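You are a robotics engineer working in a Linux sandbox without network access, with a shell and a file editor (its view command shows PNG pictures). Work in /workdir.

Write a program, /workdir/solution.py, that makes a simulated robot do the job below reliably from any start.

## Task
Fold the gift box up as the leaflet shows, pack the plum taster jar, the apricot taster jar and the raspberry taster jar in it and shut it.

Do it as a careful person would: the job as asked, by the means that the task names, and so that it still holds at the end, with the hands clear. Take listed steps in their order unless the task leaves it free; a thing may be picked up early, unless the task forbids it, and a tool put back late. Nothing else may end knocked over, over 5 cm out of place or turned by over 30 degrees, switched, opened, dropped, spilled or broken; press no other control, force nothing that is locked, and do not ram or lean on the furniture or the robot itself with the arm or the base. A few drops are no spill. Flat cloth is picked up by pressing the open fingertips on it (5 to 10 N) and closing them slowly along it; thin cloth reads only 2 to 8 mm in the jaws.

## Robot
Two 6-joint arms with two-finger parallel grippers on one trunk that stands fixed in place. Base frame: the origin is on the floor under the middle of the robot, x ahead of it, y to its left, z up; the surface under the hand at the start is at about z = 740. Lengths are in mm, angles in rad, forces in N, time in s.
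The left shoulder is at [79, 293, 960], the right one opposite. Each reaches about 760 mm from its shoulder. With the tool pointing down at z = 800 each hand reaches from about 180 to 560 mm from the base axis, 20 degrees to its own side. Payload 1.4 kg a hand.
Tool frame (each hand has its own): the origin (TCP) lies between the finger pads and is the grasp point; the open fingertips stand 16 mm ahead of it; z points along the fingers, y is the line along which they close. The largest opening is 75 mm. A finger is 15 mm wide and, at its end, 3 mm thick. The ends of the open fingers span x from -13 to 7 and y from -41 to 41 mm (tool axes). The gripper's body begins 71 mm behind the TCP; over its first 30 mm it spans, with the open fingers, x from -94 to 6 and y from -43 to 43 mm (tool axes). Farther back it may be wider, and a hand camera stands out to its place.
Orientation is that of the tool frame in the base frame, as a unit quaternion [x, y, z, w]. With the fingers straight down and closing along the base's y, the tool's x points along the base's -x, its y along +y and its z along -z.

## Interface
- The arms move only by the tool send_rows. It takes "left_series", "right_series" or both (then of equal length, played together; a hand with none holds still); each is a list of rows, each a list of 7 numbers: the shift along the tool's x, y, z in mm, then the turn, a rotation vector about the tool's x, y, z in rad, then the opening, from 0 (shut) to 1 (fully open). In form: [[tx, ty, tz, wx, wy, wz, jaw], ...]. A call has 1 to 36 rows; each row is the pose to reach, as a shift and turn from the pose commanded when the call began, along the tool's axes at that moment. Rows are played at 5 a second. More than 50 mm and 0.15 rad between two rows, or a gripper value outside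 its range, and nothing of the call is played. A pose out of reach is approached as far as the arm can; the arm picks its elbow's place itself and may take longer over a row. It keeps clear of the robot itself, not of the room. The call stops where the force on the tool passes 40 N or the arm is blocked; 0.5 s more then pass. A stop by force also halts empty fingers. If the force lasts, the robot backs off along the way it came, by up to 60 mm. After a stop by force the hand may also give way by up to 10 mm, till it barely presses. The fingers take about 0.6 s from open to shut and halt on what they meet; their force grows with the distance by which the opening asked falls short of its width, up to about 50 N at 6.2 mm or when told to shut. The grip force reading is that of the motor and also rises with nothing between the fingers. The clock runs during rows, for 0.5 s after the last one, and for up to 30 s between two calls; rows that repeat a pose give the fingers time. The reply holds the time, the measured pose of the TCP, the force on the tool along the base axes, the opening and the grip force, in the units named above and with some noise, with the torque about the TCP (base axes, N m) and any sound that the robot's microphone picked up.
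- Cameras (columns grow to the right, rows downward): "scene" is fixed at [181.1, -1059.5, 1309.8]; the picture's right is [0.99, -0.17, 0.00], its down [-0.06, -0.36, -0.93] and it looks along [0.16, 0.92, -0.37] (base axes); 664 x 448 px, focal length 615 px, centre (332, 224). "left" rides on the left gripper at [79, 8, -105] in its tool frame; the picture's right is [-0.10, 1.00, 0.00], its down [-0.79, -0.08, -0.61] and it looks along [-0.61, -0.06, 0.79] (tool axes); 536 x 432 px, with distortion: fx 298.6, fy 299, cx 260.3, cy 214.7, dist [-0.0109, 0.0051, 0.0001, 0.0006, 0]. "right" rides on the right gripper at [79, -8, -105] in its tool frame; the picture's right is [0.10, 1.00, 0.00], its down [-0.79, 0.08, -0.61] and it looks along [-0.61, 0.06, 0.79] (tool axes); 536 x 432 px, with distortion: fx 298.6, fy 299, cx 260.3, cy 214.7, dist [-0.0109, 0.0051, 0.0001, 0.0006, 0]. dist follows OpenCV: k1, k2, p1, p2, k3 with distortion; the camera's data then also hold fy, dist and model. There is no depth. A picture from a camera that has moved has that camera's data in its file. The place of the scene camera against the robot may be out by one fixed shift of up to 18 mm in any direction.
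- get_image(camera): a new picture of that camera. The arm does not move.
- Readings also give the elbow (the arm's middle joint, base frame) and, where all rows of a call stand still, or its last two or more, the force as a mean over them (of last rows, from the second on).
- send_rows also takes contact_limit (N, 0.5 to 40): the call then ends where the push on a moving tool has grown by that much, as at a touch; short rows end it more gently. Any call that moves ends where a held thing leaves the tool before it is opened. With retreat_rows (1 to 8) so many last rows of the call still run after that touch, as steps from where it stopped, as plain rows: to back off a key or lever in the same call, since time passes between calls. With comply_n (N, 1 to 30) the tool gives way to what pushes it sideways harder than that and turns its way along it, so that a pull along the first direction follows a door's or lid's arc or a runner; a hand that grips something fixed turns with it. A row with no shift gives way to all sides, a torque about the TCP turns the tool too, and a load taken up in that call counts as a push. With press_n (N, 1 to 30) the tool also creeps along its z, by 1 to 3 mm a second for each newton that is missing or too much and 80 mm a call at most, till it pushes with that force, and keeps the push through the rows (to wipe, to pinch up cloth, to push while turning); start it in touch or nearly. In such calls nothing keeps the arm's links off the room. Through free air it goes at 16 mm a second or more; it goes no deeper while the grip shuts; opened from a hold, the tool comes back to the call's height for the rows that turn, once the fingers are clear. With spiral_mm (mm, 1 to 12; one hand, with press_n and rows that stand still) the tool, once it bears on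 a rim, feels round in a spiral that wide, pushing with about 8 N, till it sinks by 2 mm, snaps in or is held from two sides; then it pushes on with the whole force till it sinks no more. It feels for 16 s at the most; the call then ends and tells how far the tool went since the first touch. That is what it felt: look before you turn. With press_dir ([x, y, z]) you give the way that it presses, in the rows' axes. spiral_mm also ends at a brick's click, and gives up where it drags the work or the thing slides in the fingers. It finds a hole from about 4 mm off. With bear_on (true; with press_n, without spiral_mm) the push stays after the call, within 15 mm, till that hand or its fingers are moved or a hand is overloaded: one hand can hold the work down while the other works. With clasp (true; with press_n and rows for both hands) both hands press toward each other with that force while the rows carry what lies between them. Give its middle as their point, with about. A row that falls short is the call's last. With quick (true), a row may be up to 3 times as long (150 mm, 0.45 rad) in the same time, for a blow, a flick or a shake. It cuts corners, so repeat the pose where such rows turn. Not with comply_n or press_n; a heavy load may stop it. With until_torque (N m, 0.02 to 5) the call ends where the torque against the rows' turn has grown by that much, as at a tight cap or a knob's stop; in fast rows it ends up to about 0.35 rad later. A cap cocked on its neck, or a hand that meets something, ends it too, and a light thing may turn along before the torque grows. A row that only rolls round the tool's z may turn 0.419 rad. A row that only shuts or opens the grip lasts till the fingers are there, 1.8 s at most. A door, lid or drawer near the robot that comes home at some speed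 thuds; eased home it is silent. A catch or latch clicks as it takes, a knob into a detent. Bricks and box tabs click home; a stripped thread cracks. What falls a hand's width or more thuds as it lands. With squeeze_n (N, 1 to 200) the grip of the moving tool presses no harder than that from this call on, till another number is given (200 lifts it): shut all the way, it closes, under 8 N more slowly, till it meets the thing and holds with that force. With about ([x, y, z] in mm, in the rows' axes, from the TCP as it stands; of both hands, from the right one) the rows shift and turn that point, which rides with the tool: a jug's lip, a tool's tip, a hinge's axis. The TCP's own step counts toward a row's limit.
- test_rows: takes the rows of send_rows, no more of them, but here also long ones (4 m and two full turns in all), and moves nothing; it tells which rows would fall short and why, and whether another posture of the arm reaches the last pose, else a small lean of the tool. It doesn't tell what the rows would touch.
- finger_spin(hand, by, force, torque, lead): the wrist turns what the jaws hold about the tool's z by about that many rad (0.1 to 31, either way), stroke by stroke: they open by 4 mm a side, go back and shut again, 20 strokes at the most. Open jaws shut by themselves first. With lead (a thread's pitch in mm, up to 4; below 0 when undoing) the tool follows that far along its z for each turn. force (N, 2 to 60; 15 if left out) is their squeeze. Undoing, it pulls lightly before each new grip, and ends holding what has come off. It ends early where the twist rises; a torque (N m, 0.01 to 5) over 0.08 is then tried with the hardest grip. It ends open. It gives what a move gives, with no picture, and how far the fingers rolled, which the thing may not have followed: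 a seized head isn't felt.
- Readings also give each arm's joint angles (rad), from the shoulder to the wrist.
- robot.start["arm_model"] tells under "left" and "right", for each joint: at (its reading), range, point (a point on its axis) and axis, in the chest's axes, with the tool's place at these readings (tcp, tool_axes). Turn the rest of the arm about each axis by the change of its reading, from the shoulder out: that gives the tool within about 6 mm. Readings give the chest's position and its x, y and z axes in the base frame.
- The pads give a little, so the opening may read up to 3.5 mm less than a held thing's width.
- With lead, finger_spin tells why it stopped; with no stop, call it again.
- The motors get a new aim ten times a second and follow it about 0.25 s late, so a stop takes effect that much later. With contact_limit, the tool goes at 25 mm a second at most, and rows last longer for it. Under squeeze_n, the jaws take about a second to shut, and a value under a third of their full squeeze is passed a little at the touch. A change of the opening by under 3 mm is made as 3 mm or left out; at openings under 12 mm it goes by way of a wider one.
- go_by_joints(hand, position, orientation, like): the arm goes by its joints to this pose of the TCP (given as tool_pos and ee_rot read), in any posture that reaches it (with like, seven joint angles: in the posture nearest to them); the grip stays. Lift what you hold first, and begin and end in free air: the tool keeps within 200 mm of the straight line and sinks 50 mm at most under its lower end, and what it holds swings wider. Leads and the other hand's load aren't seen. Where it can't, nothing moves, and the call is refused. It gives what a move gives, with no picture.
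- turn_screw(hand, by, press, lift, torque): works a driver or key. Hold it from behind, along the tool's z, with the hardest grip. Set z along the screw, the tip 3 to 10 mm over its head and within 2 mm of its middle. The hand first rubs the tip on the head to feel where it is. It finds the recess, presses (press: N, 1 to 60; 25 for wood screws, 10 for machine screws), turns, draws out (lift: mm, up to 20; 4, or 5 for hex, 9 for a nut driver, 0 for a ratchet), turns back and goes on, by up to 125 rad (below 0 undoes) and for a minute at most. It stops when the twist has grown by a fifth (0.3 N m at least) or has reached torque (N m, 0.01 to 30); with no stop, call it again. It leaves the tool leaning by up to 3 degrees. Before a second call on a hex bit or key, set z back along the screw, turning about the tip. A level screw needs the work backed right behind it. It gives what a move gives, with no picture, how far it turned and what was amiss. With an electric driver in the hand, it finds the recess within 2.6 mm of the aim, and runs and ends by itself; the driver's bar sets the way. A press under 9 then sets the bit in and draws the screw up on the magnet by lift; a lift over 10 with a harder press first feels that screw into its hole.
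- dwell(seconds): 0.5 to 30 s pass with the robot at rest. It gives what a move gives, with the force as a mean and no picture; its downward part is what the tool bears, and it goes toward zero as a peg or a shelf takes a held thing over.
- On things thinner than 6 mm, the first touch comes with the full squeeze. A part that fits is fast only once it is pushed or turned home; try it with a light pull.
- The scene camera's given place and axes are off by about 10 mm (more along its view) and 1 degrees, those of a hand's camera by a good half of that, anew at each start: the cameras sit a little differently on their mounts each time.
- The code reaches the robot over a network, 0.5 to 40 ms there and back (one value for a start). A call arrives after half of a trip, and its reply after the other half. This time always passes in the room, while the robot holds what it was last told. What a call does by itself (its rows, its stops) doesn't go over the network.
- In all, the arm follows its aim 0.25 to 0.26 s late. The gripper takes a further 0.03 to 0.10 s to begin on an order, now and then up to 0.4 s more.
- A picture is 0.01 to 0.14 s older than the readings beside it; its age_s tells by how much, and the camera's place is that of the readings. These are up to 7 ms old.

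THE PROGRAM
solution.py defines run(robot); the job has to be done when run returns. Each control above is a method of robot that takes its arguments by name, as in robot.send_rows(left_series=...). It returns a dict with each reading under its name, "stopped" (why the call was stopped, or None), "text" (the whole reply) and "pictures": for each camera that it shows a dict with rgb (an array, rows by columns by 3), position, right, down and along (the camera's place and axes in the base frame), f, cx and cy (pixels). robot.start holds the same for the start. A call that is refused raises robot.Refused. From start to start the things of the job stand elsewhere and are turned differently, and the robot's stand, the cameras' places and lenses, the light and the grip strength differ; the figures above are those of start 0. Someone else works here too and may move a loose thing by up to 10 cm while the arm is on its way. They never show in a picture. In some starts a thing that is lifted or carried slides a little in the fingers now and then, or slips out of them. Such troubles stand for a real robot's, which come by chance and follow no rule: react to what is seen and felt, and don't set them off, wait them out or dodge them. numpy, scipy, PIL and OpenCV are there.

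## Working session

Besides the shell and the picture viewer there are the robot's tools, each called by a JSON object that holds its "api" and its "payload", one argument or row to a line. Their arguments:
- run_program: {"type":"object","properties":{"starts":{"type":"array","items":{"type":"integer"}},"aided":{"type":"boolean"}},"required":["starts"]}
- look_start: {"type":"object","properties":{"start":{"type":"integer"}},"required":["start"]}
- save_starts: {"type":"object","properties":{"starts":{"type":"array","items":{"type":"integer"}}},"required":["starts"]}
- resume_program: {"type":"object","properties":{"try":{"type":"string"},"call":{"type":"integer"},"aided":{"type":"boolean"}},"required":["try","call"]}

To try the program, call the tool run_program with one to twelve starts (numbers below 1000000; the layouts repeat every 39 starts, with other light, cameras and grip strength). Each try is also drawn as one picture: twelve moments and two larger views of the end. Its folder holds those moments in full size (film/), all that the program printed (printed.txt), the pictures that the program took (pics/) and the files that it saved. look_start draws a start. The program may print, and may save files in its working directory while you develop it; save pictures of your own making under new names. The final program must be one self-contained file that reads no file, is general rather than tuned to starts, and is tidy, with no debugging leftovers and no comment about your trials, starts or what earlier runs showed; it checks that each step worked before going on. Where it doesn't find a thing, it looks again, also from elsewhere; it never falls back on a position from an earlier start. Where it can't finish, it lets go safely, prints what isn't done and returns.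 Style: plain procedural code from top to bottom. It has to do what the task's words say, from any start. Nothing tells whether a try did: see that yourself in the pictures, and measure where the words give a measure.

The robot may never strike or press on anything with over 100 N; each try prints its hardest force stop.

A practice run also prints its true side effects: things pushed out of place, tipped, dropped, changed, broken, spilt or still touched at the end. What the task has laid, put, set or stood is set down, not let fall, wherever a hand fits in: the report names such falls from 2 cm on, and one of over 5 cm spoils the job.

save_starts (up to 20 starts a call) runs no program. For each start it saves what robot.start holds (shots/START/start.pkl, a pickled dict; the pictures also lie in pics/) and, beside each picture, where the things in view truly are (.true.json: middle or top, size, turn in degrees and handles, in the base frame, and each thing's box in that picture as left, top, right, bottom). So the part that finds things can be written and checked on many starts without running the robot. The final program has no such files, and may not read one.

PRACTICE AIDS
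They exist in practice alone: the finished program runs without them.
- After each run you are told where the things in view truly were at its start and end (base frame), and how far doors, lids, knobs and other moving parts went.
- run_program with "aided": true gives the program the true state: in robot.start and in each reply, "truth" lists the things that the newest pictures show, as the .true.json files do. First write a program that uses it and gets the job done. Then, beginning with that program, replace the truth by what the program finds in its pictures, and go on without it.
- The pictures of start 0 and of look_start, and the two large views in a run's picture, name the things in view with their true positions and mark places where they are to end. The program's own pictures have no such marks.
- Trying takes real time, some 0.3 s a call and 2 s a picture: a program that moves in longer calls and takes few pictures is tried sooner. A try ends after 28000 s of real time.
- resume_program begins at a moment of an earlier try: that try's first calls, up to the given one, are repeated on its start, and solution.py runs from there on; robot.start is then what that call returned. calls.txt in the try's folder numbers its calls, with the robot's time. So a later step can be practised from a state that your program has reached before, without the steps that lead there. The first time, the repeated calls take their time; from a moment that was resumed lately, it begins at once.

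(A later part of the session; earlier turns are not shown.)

```bash
cd /workdir; cat dev/clr.py | head -60; cat dev/opt.py | head -40; grep -n "clear" dry2.py
```

```text
"""gripper vs box clearance. needs G (solution globals)"""
import numpy as np,cv2
def _cloud():
    F=[];Fp=[]
    for z in list(np.arange(16.6,-20,-3))+list(np.arange(-24,-72,-6)):
        th=np.interp(-z,[-16.6,-13,-2,9.5,30,50,71],[3.4,5.6,7.7,10,19.1,27.5,27.5]); xs=np.interp(-z,[-16.6,-13,20.5,71],[-1,-6.2,-31.7,-70]); xe=np.interp(-z,[-16.6,-10],[4,7])
        for x in np.linspace(xs,xe,max(2,int((xe-xs)/5)+1)):
            for t in (0,th*np.interp(x,[xs,xe-8],[.35,1]) if xe-8>xs else th): F.append((x,t,z)); Fp.append('tip' if z>0 else 'fing')
    B=[];Bp=[]
    for x in np.linspace(-94,6,13):
        for y in np.linspace(-43,43,11):
            for z in (-71,-86,-101): B.append((x,y,z)); Bp.append('body')
    for z in np.arange(-110,-230,-12):
        for a in np.arange(0,6.28,.35): B.append((-44+34*np.cos(a),34*np.sin(a),z)); Bp.append('wrist')
    for x in np.arange(10,70,8): B.append((x,0,-110)); Bp.append('cam')
    for x in (-15,0,15):
        for y in (-20,0,20):
            for z in (-15,0,13): B.append((82+x,y,-110+z)); Bp.append('cam')
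    return np.array(F),np.array(B),np.array([p+'+' for p in Fp]+[p+'-' for p in Fp]+Bp)
_F,_B,PARTS=_cloud()
_M=np.array([(x,r*np.cos(a),4+r*1.15*np.sin(a)) for x in np.arange(38,101,10) for r in (15,32) for a in np.arange(0,6.28,.35)]+[(x,y,z) for x in (-35,-15,0,15,35) for y in (-38,0,38) for z in (20,40,60,80,100)])
PARTS=np.r_[PARTS,['motor']*len(_M)]
HAND=['left']
def cloud(p,R,gap):
    h=HAND[0]; q=G['joints_for'](h,p,R); d=np.degrees(q); R4=G['rz'](d[0])@G['ry'](d[1]+d[2]+d[3]-180)
    a=_F+[0,gap/2,0]; return np.vstack([np.vstack([a,a*[1,-1,1],_B])@R.T+p,_M@R4.T+p+R@[-44,0,-166.3]])
_SD={}
for _n,_o in G['OUTLINES'].items():
    _m=np.zeros((1200,1200),np.uint8); cv2.fillPoly(_m,[np.round(_o[:,:2]+600).astype(np.int32)],1); _SD[_n]=cv2.distanceTransform(1-_m,cv2.DIST_L2,5)
def clear(P,R,gap,t,ang=None,lim=4):
    """{panel:(distance,part)} in base frame w/ current belief"""
    x=G['S']['x']; a=x[G['FOLDS']].copy()
    for k,v in (ang or {}).items():
        for i,n in enumerate(G['CREASES']):
            if n==k or n.split(' ',1)[-1]==k: a[i]=v
    c=G['in_box'](cloud(P-R@t,R,gap)); out={}
    for n,(M,s) in G['folded'](a).items():
        q=(c-s)@M; i=np.clip(np.round(q[:,:2]+600).astype(int),0,1199); e=_SD[n][i[:,1],i[:,0]]
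        d=np.hypot(e,q[:,2]-1.5)-1.5; k=d.argmin()
        if d[k]<lim: out[n]=(round(float(d[k]),1),str(PARTS[k]))
    k=c[:,2].argmin()
    if c[k,2]<lim: out['table']=(round(float(c[k,2]),1),str(PARTS[k]))
    return out
def sh(n): return ''.join(w[0] for w in n.split()) if ' ' in n else n
def txt(o): return ' '.join(f"{sh(n)}:{p}{d:.0f}" for n,(d,p) in o.items())
def draw(items,ang=None,name='/tmp/a.png',k=1.3):
    """items: list of (P,R,gap,t[,ang]); views along box y, box x, and from above"""
    rows=[]
    for it in items:
        a=G['S']['x'][G['FOLDS']].copy()
        for kk,v in {**(ang or {}),**(it[4] if len(it)>4 else {})}.items():
            for i,n in enumerate(G['CREASES']):
                if n==kk or n.split(' ',1)[-1]==kk: a[i]=v
        c=G['in_box'](cloud(it[0]-it[1]@it[3],it[1],it[2])); ims=[]
        for i,j,o in ((0,2,(200,300)),(1,2,(200,300)),(0,1,(200,190))):
            im=np.full((320,400,3),255,np.uint8); f=lambda P:np.round(np.c_[P[:,i]*k*.7+o[0],o[1]-P[:,j]*k*.7]).astype(np.int32)
            for n,(M,s) in G['folded'](a).items(): cv2.polylines(im,[f((G['OUTLINES'][n]+[0,0,1.5])@M.T+s)],False,(0,90,180),1,cv2.LINE_AA)
            for u in f(c): cv2.circle(im,tuple(u.tolist()),1,(40,40,40),-1)
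            ims.append(im)
        rows.append(np.hstack(ims))
"""static two-hand checks. import via exec"""
import numpy as np,pickle,itertools
G={}
for f in ['a_geom','b_move','d_fold']: exec(open(f'/workdir/src/{f}.py').read(),G)
H={}
for f in ['base','arm','geo']: exec(open(f'/workdir/dev/{f}.py').read(),H)
globals().update({k:v for k,v in G.items() if not k.startswith('__')}); first_belief()
def cmd(h,P,R,F=ZERO,t=TIP,gap=0,**k):
    q=step_joints(h,dict(P=P,R=R,t=t)); m0=min((q-Q_MIN).min(),(Q_MAX-q).min())
    qc=q+jacobian(h,q,P).T@F/1000/STIFFNESS; m=min(m0,(qc-Q_MIN).min(),(Q_MAX-qc).min())
    return m,(*chain(h,np.clip(qc,Q_MIN,Q_MAX))[:2],gap/75)
def one(h,*a,**k):
    m,c=cmd(h,*a,**k); return m,H['bodygap'](h,*c),c
def two(cl,cr): return H['armgap'](cl,cr)[0]

exec(open('/workdir/dev/clr.py').read())
52:        for n,v in clear(s_['P'],s_['R'],s_['gap'],s_['t'],lim=3).items():
```

```bash
cd /workdir; ls; wc -l src/*.py
```

```text
__pycache__
bak
belief.sh
dev
dry.py
dry2.py
dry3.py
ident.pkl
lid.sh
m0.png
m12.png
m24.png
m36.png
mk
mk2
mkfinal.py
mont.py
pics
pr.sh
runs
shots
sm.py
solution.py
src
start0
state.sh
summ.py
t.png
   246 src/a_geom.py
   163 src/b_move.py
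     1 src/bel.py
   434 src/c_see.py
     1 src/cheat.py
   167 src/d_fold.py
   191 src/d_prep.py
   117 src/dbg.py
   171 src/e_side.py
   258 src/f_lid.py
     2 src/on.py
     8 src/prim.py
     1 src/sta.py
    31 src/x1.py
    16 src/x10.py
     3 src/x11.py
    21 src/x12.py
    10 src/x13.py
     2 src/x14.py
     3 src/x15.py
     6 src/x16.py
    22 src/x2.py
     4 src/x3.py
    13 src/x4.py
    16 src/x5.py
    11 src/x6.py
     8 src/x7.py
    10 src/x8.py
     9 src/x9.py
  1945 total
```

```bash
cd /workdir; cat src/a_geom.py src/b_move.py
```

```text
import functools
import itertools
import re

import cv2
import numpy as np
from scipy.spatial.transform import Rotation

HANDS = ('left', 'right')
SIDE = {'left': 1, 'right': -1}
OTHER = {'left': 'right', 'right': 'left'}
TABLE = 740.0
JAR_HEIGHT = 37
S = {}


# ---------------------------------------------------------------- geometry

def V(*a):
    return np.array(a, float)


def unit(v):
    return v / np.maximum(np.linalg.norm(v, axis=-1, keepdims=True), 1e-9)


def norm(v):
    return float(np.linalg.norm(v))


def sincos(degrees):
    return np.sin(np.radians(degrees)), np.cos(np.radians(degrees))


def wrap(degrees):
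    return (degrees + 180) % 360 - 180


def rx(degrees):
    s, c = sincos(degrees)
    return V((1, 0, 0), (0, c, -s), (0, s, c))


def ry(degrees):
    s, c = sincos(degrees)
    return V((c, 0, s), (0, 1, 0), (-s, 0, c))


def rz(degrees):
    s, c = sincos(degrees)
    return V((c, -s, 0), (s, c, 0), (0, 0, 1))


def turn(vector):
    return cv2.Rodrigues(np.array(vector, float))[0]


def turn_vector(R):
    return Rotation.from_matrix(R).as_rotvec()


ZERO, UP, LEVEL = V(0, 0, 0), V(0, 0, 1), V(1, 1, 0)
DOWN = np.diag([-1., 1, -1])


def tool(yaw=0, lean_x=0, lean_y=0):
    """Fingers down, closing along y, turned by yaw; then leaned so that they point toward +x and +y."""
    return rx(lean_y) @ ry(-lean_x) @ rz(yaw) @ DOWN


# ---------------------------------------------------------------- the arms

Q_MIN = V(-2.5, -1.53, 0.55, -1.535, -1.535, -2.059)
Q_MAX = V(2.5, 2.05, 3.054, 1.535, 1.535, 2.059)
STIFFNESS = V(72, 72, 72, 9.6, 9.7, 10)
FRICTION_LAG = V(4, 10, 8, 4, 5, 5) / 1000


def shoulder(hand):
    return V(60, 300 * SIDE[hand], 960)


def chain(hand, q):
    """Tool position and axes, and the joints' places and axes."""
    a = np.degrees(q)
    R1 = rz(a[0])
    R2 = R1 @ ry(a[1])
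    R3 = R2 @ ry(a[2] - 90)
    R4 = R3 @ ry(a[3] - 90)
    R5 = R4 @ rx(a[4])
    R6 = R5 @ rz(a[5])
    places = np.cumsum([shoulder(hand), R1 @ [20, 0, 0], R2 @ [0, 0, 264], R3 @ [245, 0, 60],
                        R4 @ [0, 0, -74], ZERO], axis=0)
    axes = V(R1[:, 2], R1[:, 1], R1[:, 1], R1[:, 1], R4[:, 0], R5[:, 2])
    return places[-1] + R6 @ [-44, 0, -166.3], R6 @ DOWN, places, axes


def jacobian(hand, q, point):
    places, axes = chain(hand, q)[2:]
    return np.cross(axes, point - places).T


def joints_for(hand, p, R):
    """Joint angles for a tool pose; a pose too far away gives the stretched arm."""
    w = p + R @ [-44, 0, -166.3] - shoulder(hand)
    q1 = np.arctan2(w[1], w[0])
    M = rz(-np.degrees(q1)) @ R @ DOWN
    pitch = np.arctan2(M[0, 2], M[2, 2])
    u, v = np.hypot(w[0], w[1]) - 20 + 74 * np.sin(pitch), w[2] + 74 * np.cos(pitch)
    fore = np.hypot(245, 60)
    bend = np.arccos(np.clip((u * u + v * v - 264 ** 2 - fore ** 2) / (2 * 264 * fore), -1, 1))
    q2 = np.arctan2(u, v) - np.arctan2(fore * np.sin(bend), 264 + fore * np.cos(bend))
    q3 = bend + np.arctan2(60, 245)
    return V(q1, q2, q3, pitch + np.pi - q2 - q3, -np.arcsin(np.clip(M[1, 2], -1, 1)), np.arctan2(M[1, 0], M[1, 1]))


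def read_pose(hand):
    reply = S['reply']
    return V(*reply[hand + '_tool_pos']), Rotation.from_quat(reply[hand + '_ee_rot']).as_matrix()


def opening(hand):
    return S['reply'][hand + '_opening']


# ---------------------------------------------------------------- the blank

def mirrored(half):
    return half + [(-x, y) for x, y in half[::-1]]


def make_panels():
    """name: (parent, a point of its crease, the way it extends from there, outline on the flat blank)."""
    notch = [(10.2 * np.cos(a), -108.7 + 10.2 * np.sin(a)) for a in np.radians([75, 45, 20, 0])]
    tuck = [(83.8, 213.7), (83.2, 243), (81.3, 250), (76.5, 257.5), (70, 262), (62, 264)]
    ear = [(94.9, 57.5), (141.5, 57.5), (145.3, 61.3), (145.3, 91.3), (121, 105.5), (94.9, 107.5)]
    wing = [(87.1, 112), (95, 113.3), (102, 116.5), (110, 122.3), (117, 129.5), (126, 142), (133.5, 155.5),
            (133.5, 191.8), (87.1, 208)]
    panels = {'base': (None, (0, 0), (0, 0), mirrored([(98.3, -54), (98.3, 54)])),
              'front': ('base', (0, -54), (0, -1), mirrored(notch + [(94.9, -108.7), (94.9, -54)])),
              'back': ('base', (0, 54), (0, 1), mirrored([(94.9, 54), (94.9, 109)])),
              'lid': ('back', (0, 109), (0, 1), mirrored([(87.1, 109), (87.1, 213.7)])),
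              'tuck': ('lid', (0, 213.7), (0, 1), mirrored(tuck))}
    for s, side in ((-1, 'left '), (1, 'right ')):
        for name, parent, crease, outline in [
                ('front ear', 'front', 94.9, [(x, -y) for x, y in ear[::-1]]),
                ('back ear', 'back', 94.9, ear),
                ('wing', 'lid', 87.1, wing),
                ('outer', 'base', 98.3, [(98.3, -55.3), (153.3, -55.3), (153.3, 55.3), (98.3, 55.3)]),
                ('top', side + 'outer', 153.3, [(153.3, -52), (160.1, -52), (160.1, 52), (153.3, 52)]),
                ('inner', side + 'top', 160.1, [(160.1, -52), (213.2, -48.8), (213.2, 48.8), (160.1, 52)])]:
            panels[side + name] = (parent, (s * crease, 0), (s, 0), [(s * x, y) for x, y in outline[::s]])
    return panels


def along(points, step):
    """Evenly spaced points on a polyline, with their tangents."""
    P, T = [], []
        n = max(1, round(norm(b - a) / step))
        P += [a + (b - a) * (i + .5) / n for i in range(n)]
        T += [unit(b - a)] * n
    return np.array(P), np.array(T)


PANELS = make_panels()
CREASES = list(PANELS)[1:]
OUTLINES = {name: V(*[(x, y, 0) for x, y in panel[3] + panel[3][:1]]) for name, panel in PANELS.items()}
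HUB = V(0, 50, 0)
RIMS = {name: along(outline, 5) for name, outline in OUTLINES.items()}


def folded(angles):
    """Turn and shift of every panel, from the flat blank to the box with these crease angles."""
    frames = {'base': (np.eye(3), ZERO)}
    for name, angle in zip(CREASES, np.radians(angles)):
        parent, (x, y), (dx, dy), _ = PANELS[name]
        R, t = frames[parent]
        M, pivot = turn((dy * angle, -dx * angle, 0)), V(x, y, 1.5)
        frames[name] = (R @ M, t + R @ (pivot - M @ pivot))
    return frames


# ---------------------------------------------------------------- what is believed
# One Gaussian belief holds the box's pose (x, y, yaw), its crease angles, the error of the scene camera's
# pose and, for each arm, its joint offsets, the error of its mount, of its camera's aim and the joints' play.

BOX = np.arange(3)
FOLD = {name: 3 + i for i, name in enumerate(CREASES)}
FOLDS = np.arange(3, 19)
ERRORS = {'scene': np.arange(19, 25), 'left': np.arange(25, 46), 'right': np.arange(46, 67)}
PLAY = V(5, 2, 2, 2, 3, 2) / 1000


def first_belief():
    root = np.zeros((67, 67))
    root[BOX, BOX] = 20, 20, 4
    root[FOLDS, FOLDS] = .3
    root[ERRORS['scene'], ERRORS['scene']] = [12] * 3 + [.015] * 3
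    for hand in HANDS:
        e, home = ERRORS[hand], V(330, 200 * SIDE[hand], 900)
        root[e, e] = np.r_[.012, .015, .015, .045, .045, .045, [6] * 3, [.008] * 3, [.012] * 3, PLAY]
        root[np.ix_(e[6:9], e[:6])] = -jacobian(hand, joints_for(hand, home, DOWN), home) @ root[np.ix_(e[:6], e[:6])]
    S['x'], S['cov'] = np.zeros(67), root @ root.T


def loosen(index, spread, value=None):
    """Widens the belief about these values; with a value it forgets the old ones."""
    if value is not None:
        S['x'][index] = value
        S['cov'][index, :] = 0
        S['cov'][:, index] = 0
    S['cov'][index, index] += np.square(spread)


def true_pose(hand, q, x):
    e = x[ERRORS[hand]]
    p, R = chain(hand, q + e[:6] + e[15:])[:2]
    M = turn(e[9:12])
    return shoulder(hand) + e[6:9] + M @ (p - shoulder(hand)), M @ R


def joints_to_read(hand, p, R):
    e = S['x'][ERRORS[hand]]
    M = turn(e[9:12]).T
    return joints_for(hand, shoulder(hand) + M @ (p - shoulder(hand) - e[6:9]), M @ R) - e[:6] - e[15:]


def hand_pose(hand):
    return true_pose(hand, joints_for(hand, *read_pose(hand)), S['x'])


def fold(name):
    return S['x'][FOLD[name]]


def box_axes():
    return rz(S['x'][2])


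def on_box(x, y, z):
    return V(S['x'][0], S['x'][1], TABLE) + box_axes() @ V(x, y, z)


def in_box(point):
    return (point - on_box(0, 0, 0)) @ box_axes()


# ---------------------------------------------------------------- moving
# A waypoint puts the tool's point t at P with the axes R and the jaws' gap, and pushes there with the force F.
# What it leaves out stays as it is. v is the longest step per row and n the least number of rows.

TIP = V(-2, 0, 16)


def to(P=None, R=None, gap=None, F=None, t=None, v=20, n=1):
    return dict(P=P, R=R, gap=gap, F=F, t=t, v=v, n=n)


def at(hand):
    p, R = hand_pose(hand)
    return p + R @ S['aim'][hand]['t']


def take_up_readings(hand):
    """Makes the hand's present pose its aim, as the robot does after a stop."""
    p, R = hand_pose(hand)
    S['sent'][hand] = read_pose(hand)
    S['lag'][hand] = np.zeros(6)
    S['aim'][hand].update(P=p + R @ S['aim'][hand]['t'], R=R, F=ZERO)


def steps(start, waypoints):
    a, out = dict(start), []
    for w in waypoints:
        if w['t'] is not None:
            a.update(P=a['P'] + a['R'] @ (w['t'] - a['t']), t=w['t'])
        b = {key: a[key] if w[key] is None else w[key] for key in a}
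        spin = turn_vector(a['R'].T @ b['R'])
        n = int(np.ceil(max(w['n'], norm(b['P'] - a['P']) / w['v'], norm(spin) / .12, norm(b['F'] - a['F']) / 4) - 1e-6))
        for u in np.arange(1, n + 1) / n:
            out.append({key: a[key] + (b[key] - a[key]) * u for key in ('P', 'gap', 'F', 't')})
            out[-1]['R'] = a['R'] @ turn(spin * u)
        a = b
    return out


def step_joints(hand, step):
    return joints_to_read(hand, step['P'] - step['R'] @ step['t'], step['R'])


def slack(hand, P, R, t=TIP):
    """How far the joints stay from their limits in this pose (rad)."""
    q = step_joints(hand, dict(P=P, R=R, t=t))
    return min((q - Q_MIN).min(), (Q_MAX - q).min())


def commands(hand, waypoints):
    """The poses to command so that the soft, sticky joints follow the waypoints and press as asked."""
    before, out = step_joints(hand, S['aim'][hand]), []
    for step in steps(S['aim'][hand], waypoints):
        q = step_joints(hand, step)
        S['lag'][hand] = np.clip(S['lag'][hand] + 3 * (q - before), -FRICTION_LAG, FRICTION_LAG)
        give = jacobian(hand, q, step['P']).T @ step['F'] / 1000 / STIFFNESS
        out.append((*chain(hand, np.clip(q + S['lag'][hand] + give, Q_MIN, Q_MAX))[:2], step['gap']))
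        before, S['aim'][hand] = q, step
    return out


def bridged(hand, poses):
    """The poses with as many between them as the limit on a row's length asks."""
    (p0, R0), out = S['sent'][hand], []
    for p, R, gap in poses:
        spin = turn_vector(R0.T @ R)
        n = int(max(norm(p - p0) / 48, norm(spin) / .145)) + 1
        out += [(p0 + (p - p0) * u, R0 @ turn(spin * u), gap) for u in np.arange(1, n + 1) / n]
        p0, R0 = p, R
    return out


def move(plans, carrying=False, **options):
    """Plays {hand: waypoints}; tells whether the move ran to its end."""
    paths = {hand: bridged(hand, commands(hand, waypoints)) for hand, waypoints in plans.items()}
    while paths:
        count, series = min(36, max(map(len, paths.values()))), {}
        for hand, path in paths.items():
            p0, R0 = S['sent'][hand]
            series[hand + '_series'] = [[*map(float, (p - p0) @ R0), *map(float, turn_vector(R0.T @ R)), float(gap / 75)]
                                        for p, R, gap in (path + path[-1:] * count)[:count]]
        S['reply'] = S['robot'].send_rows(**series, **options)
        S['clicks'] += S['reply']['text'].count('click')
        stop = S['reply']['stopped'] or ''
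        short = ' '.join(text for key, text in S['reply'].items() if 'out of reach' in key)
        row = re.search(r'row (\d+)', stop or short)
        count = int(row[1]) if row else count
        for hand, path in paths.items():
            S['sent'][hand] = path[:count][-1][:2]
        paths = {hand: path[count:] for hand, path in paths.items() if path[count:]}
        S['adrift'] |= bool(stop or short)
        if 'held thing left' in stop and not carrying:
            for hand in HANDS:
                poses = paths.get(hand, [(*S['sent'][hand], S['aim'][hand]['gap'])])
                S['sent'][hand] = read_pose(hand)
                paths[hand] = bridged(hand, poses)
        elif stop or short and 'short by 0.0 mm' not in short:
            for hand in HANDS if stop else plans:
                take_up_readings(hand)
            return False
    return True


class Halted(Exception):
    """A move that the following ones depend on has ended early."""


class Lost(Exception):
    """The box does not show in the pictures."""


def go(hand, *waypoints, **options):
    if not move({hand: waypoints}, **options):
        raise Halted


def missing_force(hand):
    """The level force that it would take to bring the hand from where it is held back to its aim."""
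    J = jacobian(hand, step_joints(hand, S['aim'][hand]), S['aim'][hand]['P'])
    return 1000 * np.linalg.solve(J / STIFFNESS @ J.T, (S['aim'][hand]['P'] - at(hand)) * LEVEL) * LEVEL


def open_jaws(hand, gap):
    S['aim'][hand]['gap'] = gap
    move({hand: [to(n=3)]}, squeeze_n=200)


def swing(hand, P, R):
    """Goes by the joints through free air, which also sets the commanded pose exactly."""
    aim = dict(S['aim'][hand], P=P, R=R, F=ZERO, t=TIP)
    p, R = chain(hand, step_joints(hand, aim))[:2]
    try:
        S['reply'] = S['robot'].go_by_joints(hand=hand, position=p.tolist(), orientation=Rotation.from_matrix(R).as_quat().tolist())
        S['aim'][hand], S['sent'][hand], S['lag'][hand] = aim, (p, R), np.zeros(6)
    except S['robot'].Refused:
        move({hand: [dict(aim, v=45, n=1)]})


def rest(hand, gap=None):
    return to(V(270, 320 * SIDE[hand], 930), DOWN, gap, ZERO, TIP, v=45)


def withdraw():
    """Lets go and brings both hands out of the box's way, first along their fingers, then up."""
    move({hand: [to(F=ZERO)] for hand in HANDS})
    for hand in sorted(HANDS, key=lambda hand: -at(hand)[2]):
        if 3 < opening(hand) < 65:
            open_jaws(hand, opening(hand) + 10)
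        P = S['aim'][hand]['P'] - 60 * S['aim'][hand]['R'][:, 2]
        if norm(P - rest(hand)['P']) > 80:
            move({hand: [to(P), to(P * LEVEL + 970 * UP, tool(0, 25), t=TIP, v=30)]})
        move({hand: [to(V(330, 280 * SIDE[hand], 970), tool(0, 20), v=45), rest(hand)]})


def wake(robot):
    S.update(robot=robot, reply=robot.start, sent={}, lag={}, mount={}, clicks=0, latched={}, adrift=False,
             aim={hand: dict(gap=75., t=TIP) for hand in HANDS})
    first_belief()
    for hand in HANDS:
        take_up_readings(hand)
        S['mount'][hand] = fit_mount(robot.start['pictures'][hand], *read_pose(hand), opening(hand))
```

```bash
cd /workdir; cat src/d_prep.py src/d_fold.py
```

```text
# ---------------------------------------------------------------- the jars

GRIP_HEIGHT = 35


def bearing(hand, place):
    d = place[:2] - shoulder(hand)[:2]
    return np.degrees(np.arctan2(d[1], d[0]))


def distance(hand, place):
    return np.linalg.norm(place[..., :2] - shoulder(hand)[:2], axis=-1)


def hand_for(jar):
    return 'left' if jar[1] > -30 else 'right'


def pick(hand, jar, pitch):
    """Looks at the jar from close by and grips it; gives the place under the jaws, or None if it is not in them."""
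    for _ in range(3):
        heading = rz(bearing(hand, jar))
        R = heading @ tool(0, pitch)
        move({hand: [to(jar + GRIP_HEIGHT * UP - 80 * R[:, 2], R, 75, ZERO, ZERO, v=45), to()]})
        jar, before = find_jar_near(snap(hand), jar), jar; st(f'jar {jar} {before}')
        if jar is None or hand_for(jar) != hand and distance(hand, jar) > 520:
            break
        if norm(jar - before) < 20:
            place = jar - 3 * heading[:, 0]
            if grasp(hand, place + GRIP_HEIGHT * UP, R):
                return place
            break
    back_off(hand)
    return None


def grasp(hand, P, R):
    if move({hand: [to(P - 45 * R[:, 2], R), to(P - 12 * R[:, 2], v=15), to(P, v=6), to()]}):
        move({hand: [to(gap=0, n=2), to(n=3)]}, squeeze_n=30); st('picked', hand)
    return holding(hand)


def holding(hand):
    return 33 < opening(hand) < 50


def back_off(hand):
    open_jaws(hand, 75)
    move({hand: [to(at(hand) + 80 * UP, F=ZERO), rest(hand)]})


def carry(hand, jar, way):
    """Carries the jar along the way; where that is stopped, it puts the jar back. Tells whether it has arrived."""
    R = S['aim'][hand]['R']
    arrived = move({hand: way}, carrying=True) and holding(hand); st('carried', hand)
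    if not arrived and holding(hand):
        move({hand: [to(at(hand) * LEVEL + 850 * UP), to(jar + 110 * UP, R), *set_down(jar + GRIP_HEIGHT * UP)]}, carrying=True)
    move({hand: [to(F=ZERO)]})
    return arrived


def set_down(P):
    return [to(P + 8 * UP, v=12), to(P - 2 * UP, v=4), to(F=-2 * UP), to()]


def parked(jar):
    return abs(jar[1]) > 395 and jar[0] > 320 and 356 < distance(hand_for(jar), jar) < 520


def gap_to_way(place, a, b):
    u = np.clip(((place - a) * (b - a)).sum(-1) / (((b - a) ** 2).sum(-1) + 1), 0, 1)
    return np.linalg.norm(place - a - (b - a) * u[..., None], axis=-1)


def carrying_height(jar, goal, others):
    return GRIP_HEIGHT + (47 if any(gap_to_way(other, jar, goal) < 80 for other in others) else 16)


def park(jar, others):
    """Carries a jar, low over the table, to the nearest free place beside the room that the folding needs."""
    hand = hand_for(jar)
    reach, pitch = distance(hand, ROOM), np.interp(distance(hand, jar), (230, 300, 465, 610), (-6, 10, 10, 42))
    good = (cv2.erode(S['free'], np.ones((17, 17))) > 0) & (np.abs(ROOM[..., 1] * SIDE[hand] - 490) <= 70) & (ROOM[..., 0] >= 340)
    good &= (reach > 372) & (reach < min(495, 455 + 4 * pitch))
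    cost = np.linalg.norm(ROOM - jar, axis=2) + 1e4 * ~good
    for other in others:
        cost += 1e4 * (np.linalg.norm(ROOM - other, axis=2) < 110) + 100 * (gap_to_way(other, jar, ROOM) < 90)
    goal = ROOM.reshape(-1, 3)[cost.argmin()]
    jar = pick(hand, jar, pitch) if cost.min() < 1e4 else None
    if jar is not None:
        lift = carrying_height(jar, goal, others)
        carry(hand, jar, [to(jar + lift * UP, F=UP, v=12), to(goal + lift * UP, rz(bearing(hand, goal)) @ tool(0, pitch), v=30),
                          *set_down(goal + GRIP_HEIGHT * UP)])
        back_off(hand)


def clear_the_room():
    for _ in range(8):
        jars = sorted(jars_on_table(3), key=lambda jar: (parked(jar), distance(hand_for(jar), jar)))
        if len(jars) < 3 or parked(jars[0]):
            break
        go_to_rest()
        park(jars[0], jars[1:])
    go_to_rest()
    return len(jars) == 3 and parked(jars[0])


# ---------------------------------------------------------------- placing the flat blank

PRESS_POINTS = V(*[(x, y, 3) for x in (-115, -70, 0, 70, 115) for y in (-80, -30, 30, 80)],
                 *[(x, 0, 3) for x in (-190, -150, 150, 190)], *[(x, y, 3) for x in (-60, 0, 60) for y in (130, 180, 235)])


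def placed(pose, points):
    return V(pose[0], pose[1], TABLE) + points @ rz(pose[2]).T


def between(a, b, shift, spin):
    """The pose on the way from a to b, with these shares of the hub's shift and of the turn about the hub."""
    yaw = a[2] + spin * wrap(b[2] - a[2])
    return V(*((1 - shift) * placed(a, HUB) + shift * placed(b, HUB) - rz(yaw) @ HUB)[:2], yaw)


def off_by(goal):
    return max(norm(S['x'][:2] - goal[:2]), 3.5 * abs(wrap(S['x'][2] - goal[2])))


def room_round(pose):
    return S['room'][cell(placed(pose, np.vstack([RIMS[name][0] for name in PANELS])))].min()


def plan_drag(goal):
    """The longest part of the way that two fingers can make without the blank meeting anything, and their points."""
    start = S['x'][BOX]
    ends = [between(start, goal - V(short, 0, 0), shift, spin)
            for short in (0, 30) for shift in (0, .3, .6, 1) for spin in (0, .25, .5, .75, 1)]
    for end in sorted(ends, key=lambda end: norm(placed(goal, HUB) - placed(end, HUB)) + 3.5 * abs(wrap(goal[2] - end[2]))):
        way = [between(start, end, u, u) for u in np.linspace(0, 1, 7)]
        P = V(*[placed(pose, PRESS_POINTS) for pose in way])
        alone = {hand: np.min([545 - distance(hand, P), P[..., 0] - max(275, S['near'] + 20), P[..., 1] * SIDE[hand] + 60], axis=(0, 1))
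                 for hand in HANDS}
        apart = P[:, :, None] - P[:, None]
        score = np.minimum(np.minimum(apart[..., 1] / 2 - 65, np.linalg.norm(apart, axis=3) - 170).min(0),
                           np.minimum(alone['left'][:, None], alone['right']))
        if off_by(end) > 8 and score.max() > 0 and min(map(room_round, way)) >= min(room_round(start), 10):
            return end, PRESS_POINTS[list(np.unravel_index(score.argmax(), score.shape))]
    return None, None


def drag(end, points, force=9):
    start = S['x'][BOX]
    count = int(np.linalg.norm(placed(end, points) - placed(start, points), axis=1).max() / 10) + 2
    way = V(*[placed(between(start, end, u, u), points) for u in np.linspace(0, 1, count + 1)])
    down, across, up = {}, {}, {}
    for hand, path in zip(HANDS, way.transpose(1, 0, 2)):
        pitches = np.interp(path[:, 0], (280, 340), (0, 10)) + np.clip((distance(hand, path) - 440) / 4, 0, 25)
        axes = [rx(-8 * SIDE[hand]) @ rz(bearing(hand, P) / 2) @ tool(0, pitch) for P, pitch in zip(path, pitches)]
        down[hand] = [to(path[0] + 70 * UP, axes[0], 0, ZERO, TIP, v=45), *touch_down(path[0], force)]
        across[hand] = [to(b - 3 * UP, R, F=force * (.42 * (b - a) / max(norm(b - a), 3) - UP), v=45)
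                        for a, b, R in zip(path, path[1:], axes[1:])] + [to(n=2)]
        up[hand] = [to(F=ZERO, n=2), to(path[-1] + 70 * UP), rest(hand)]
    if move(down) and move(across):
        for _ in range(3):
            st('dragged', 'left'); st('dragged', 'right')
            lagging = [hand for hand in HANDS if (S['aim'][hand]['P'] - at(hand)) @ unit(S['aim'][hand]['F'] * LEVEL) > 5]
            if not lagging:
                break
            move({hand: [to(F=S['aim'][hand]['F'] + np.clip(.6 * missing_force(hand), -2, 2), n=3), to()] for hand in lagging})
    move(up)
    S['x'][BOX] = end


def working_pose():
    """In front of the robot with the lid to one side, so that the hands can work on both long walls."""
    best = max(390, S['near'] + 80)
    return min((V(x, -55 * s, 90 - 90 * s) for s in (1, -1) for x in np.arange(best, 355, -5)),
               key=lambda pose: abs(wrap(pose[2] - S['x'][2])) + best - pose[0] + 30 * max(0, 16 - room_round(pose)))


def place_blank():
    goal = working_pose(); st(f'goal {goal}')
    for tolerance in (14, 14, 14, 18, 22, 26, 30, 30):
        if off_by(goal) < tolerance and S['x'][0] > 353:
            break
        end, points = plan_drag(goal); st(f'drag {end} {points is not None and points[:, :2].ravel()}')
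        if end is None:
            break
        attempt(drag, end, points)
    return off_by(goal) < 35


# ---------------------------------------------------------------- folding
# The work frame is the box's own, turned by quarter turns to lie nearest to the base frame. Its flaps then point
# to the left and right, and each is worked by the hand of its side. `out` counts toward that hand's side.

def work_axes():
    return rz((S['x'][2] + 45) % 90 - 45)


def spot(hand, ahead, out, z):
    return on_box(0, 0, 0) + work_axes() @ V(ahead, out * SIDE[hand], z)


def push(hand, ahead, out, up):
    return work_axes() @ V(ahead, out * SIDE[hand], up)


def leaning(hand, pitch, inward, yaw=0):
    """The fingers point ahead by `pitch` and toward the other hand's side by `inward`."""
    return work_axes() @ tool(yaw * SIDE[hand], pitch, -inward * SIDE[hand])


def outer_tip(hand, gap):
    return TIP + V(0, SIDE[hand] * gap / 2, 0)


def inner_tip(hand, gap):
    return TIP - V(0, SIDE[hand] * gap / 2, 0)


def touch_down(P, force):
    return [to(P + 15 * UP), to(P - 3 * UP, v=4.5), to(), to(F=-force * UP)]


def hold(hand, ahead, out, R, force=14, z=3):
    P = spot(hand, ahead, out, z)
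    go(hand, to(P + 80 * UP, R, 0, ZERO, TIP, v=45), *touch_down(P, force))


def arc(hand, ahead, crease, angle, radius, moment=0, z=1.5):
    """The waypoint on the underside of a flap that stands at this angle, pushing with the crease's moment."""
    s, c = sincos(angle)
    return dict(P=spot(hand, ahead, crease + radius * c + 1.5 * s, z + radius * s - 1.5 * c),
                F=push(hand, 0, -s, c) * moment / radius)


def face(name, x, y, z, angle, force=0):
    """The waypoint at a point of a panel folded to this angle, pushing on its outer face."""
    angles = S['x'][FOLDS]
    angles[CREASES.index(name)] = angle
    R, t = folded(angles)[name]
    return dict(P=on_box(*(R @ V(x, y, z) + t)), F=box_axes() @ R[:, 2] * force)


def prise(hand, ahead, pin_at, edge, pitch, roll):
    """Bends a flat flap up a little: one finger pins the card by its crease, the other grips its edge and rolls."""
    grip = edge - pin_at
    wide = min(75, grip + 11)
    go(hand, to(spot(hand, ahead, pin_at, 80), leaning(hand, pitch, 4), wide, ZERO, inner_tip(hand, wide), v=45),
       to(spot(hand, ahead, pin_at, 28)), to())
    if fit_box([snap(hand)], S['x'], (8, 4, 2)) < 30:
        return back_off(hand)
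    pin = spot(hand, ahead, pin_at, 3)
    go(hand, *touch_down(pin, 10), to(pin - 3 * UP, gap=grip - 3, t=inner_tip(hand, grip), n=3), to(n=2), squeeze_n=20); st('shut', hand)
    held = opening(hand)
    go(hand, to(gap=held - 4, F=push(hand, 0, -2, -18)), to(n=2), to(R=leaning(hand, pitch, -6), gap=held - 7, n=5),
       to(R=leaning(hand, pitch, -roll), gap=held - 11, n=(roll - 6) / 4), squeeze_n=15); st('rolled', hand)
    S['aim'][hand]['gap'] = min(75, opening(hand) + 12)
    go(hand, to(F=ZERO), to(pin + 35 * UP), to(spot(hand, ahead, edge + 20, 90), t=TIP, v=35), rest(hand), squeeze_n=200)


def edge_height(name):
    R, t = folded(S['x'][FOLDS])[name]
    return (OUTLINES[name] @ R.T + t)[:, 2].max()


def wedge(hand, ahead, edge):
    return [to(spot(hand, ahead, edge + 30, 70), leaning(hand, 5, 45), 40, ZERO, outer_tip(hand, 40), v=45),
            to(spot(hand, ahead, edge + 14, 14)),
            to(spot(hand, ahead, edge + 10, 1.5), v=5), to(spot(hand, ahead, edge - 8, 1.5), v=5)]


def press_crease(hand, ahead, radius, pitch):
    """Presses an over-folded wall down from above, which sets its crease, and lets it rise again."""
    go(hand, to(arc(hand, ahead, 54, 143, radius)['P'], leaning(hand, pitch, 16), F=push(hand, 0, -1, -9)),
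       to(arc(hand, ahead, 54, 152, radius)['P'], F=push(hand, 0, -3, -24)), to(n=6)); st('pressed', hand)
    go(hand, to(**arc(hand, ahead, 54, 143, radius, 200)),
       *[to(**arc(hand, ahead, 54, a, radius), R=leaning(hand, pitch, 30)) for a in (130, 115, 100, 88)])


def hold_base(hand, force):
    hold(hand, 20, 35, leaning(hand, 1, 50), force)


def leave_base(hand):
    go(hand, to(F=ZERO), to(spot(hand, 20, 50, 14)), to(spot(hand, 20, 200, 70), v=35), rest(hand))


def lift_lid(hand):
    """Swings lid and back wall up together, so that a finger fits behind the wall when they have sprung back."""
    hold_base(OTHER[hand], 12); st('hold', OTHER[hand])
    go(hand, *wedge(hand, -10, 263)); st('under', hand)
    go(hand, *[to(**arc(hand, -10, 54, a, r, 190), v=30) for a, r in (
        (2, 201), (5, 200), (10, 199), (16, 198), (24, 196), (32, 194), (40, 191), (50, 188), (60, 185), (70, 185),
        (80, 185), (90, 185), (100, 185), (108, 185))]); st('108', hand)
    go(hand, to(F=ZERO), *[to(**arc(hand, -10, 54, a, r), v=40) for a, r in ((95, 187), (80, 190), (65, 195), (60, 225), (58, 260))],
       to(spot(hand, -10, 290, 200), v=40), rest(hand))
    leave_base(OTHER[hand])


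def fold_back_wall(hand):
    hold_base(OTHER[hand], 14); st('hold', OTHER[hand])
    go(hand, to(spot(hand, -10, 270, 100), leaning(hand, 5, 65), 0, ZERO, TIP, v=40), to(spot(hand, -10, 125, 35), v=30),
       *[to(**arc(hand, -10, 54, a, 50, 200 * min(1, (a - 40) / 50)), R=leaning(hand, 5, 65 - (a - 50) * .35))
         for a in range(50, 141, 10)], to(F=push(hand, 0, -1, -6))); st('140', hand)
    leave_base(OTHER[hand]); st('alone', hand)
    press_crease(hand, -10, 49, 10)
    go(hand, to(spot(hand, -10, 110, 55), leaning(hand, 5, 50)), to(spot(hand, -10, 220, 90), v=35), rest(hand))


def over_lid(hand):
    """Waypoints from the hand's rest, over the standing lid, to above the base."""
    return [to(V(330, 250 * SIDE[hand], 1000), tool(0, 20), v=45), to(spot(hand, 10, -5, 240), leaning(hand, 33, 4), v=45),
            to(spot(hand, 15, -15, 170), leaning(hand, 24, 3), v=45), to(spot(hand, 5, -13, 90), leaning(hand, 16, -4), v=45),
            to(spot(hand, 5, 6, 40), leaning(hand, 7, -3))]


def fold_front_wall(hand):
    other = OTHER[hand]
    go(other, to(gap=0), *over_lid(other), to(R=leaning(other, 2, -1)),
       *touch_down(spot(other, 5, 7, 3), 23)); st('hold', other)

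    def sweep(a, r, moment):
        gap = max(20, 40 - a / 4)
        return to(**arc(hand, -26, 54, a, r, moment), R=leaning(hand, min(25, 5 + a / 5), min(58, 45 + a / 8), min(25, a / 4)),
                  gap=gap, t=outer_tip(hand, gap))

    go(hand, *wedge(hand, -26, 108)); st('under', hand)
    go(hand, *[sweep(a, max(43, 48 - a / 6), 195) for a in (8, 16, 24, 32, *range(40, 151, 10))], to(F=push(hand, 0, -1, -7))); st('140', hand)
    go(other, to(F=ZERO), *over_lid(other)[::-1], rest(other)); st('alone', hand)
    press_crease(hand, -26, 46, 8)
    go(hand, to(spot(hand, -26, 68, 75)), to(spot(hand, -26, 130, 100), v=35), rest(hand))


def lid_hand():
    return 'left' if abs(wrap(S['x'][2])) < 90 else 'right'


def raise_long_walls():
    back, front = lid_hand(), OTHER[lid_hand()]
    calibrate()
    survey()
    for _ in range(18):
        if min(fold('front'), fold('back')) > 78:
            break
        if edge_height('front') < 8.5:
            attempt(prise, front, 22, 46, 108.7, 12, 32, expect={'front': 11})
        elif edge_height('tuck') < 8 and fold('back') < 28:
            attempt(prise, back, -10, 205.7, 264, 15, 32, expect={'tuck': 12})
        elif fold('back') < 28:
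            attempt(lift_lid, back, expect={'back': 43, 'lid': 2, 'tuck': 15})
        elif fold('back') <= 78:
            attempt(fold_back_wall, back, expect={'back': 83, 'lid': 2, 'tuck': 15, 'left back ear': -10, 'right back ear': -10})
        else:
            attempt(fold_front_wall, front, expect={'front': 85, 'left front ear': -10, 'right front ear': -10})
    return min(fold('front'), fold('back')) > 70
```

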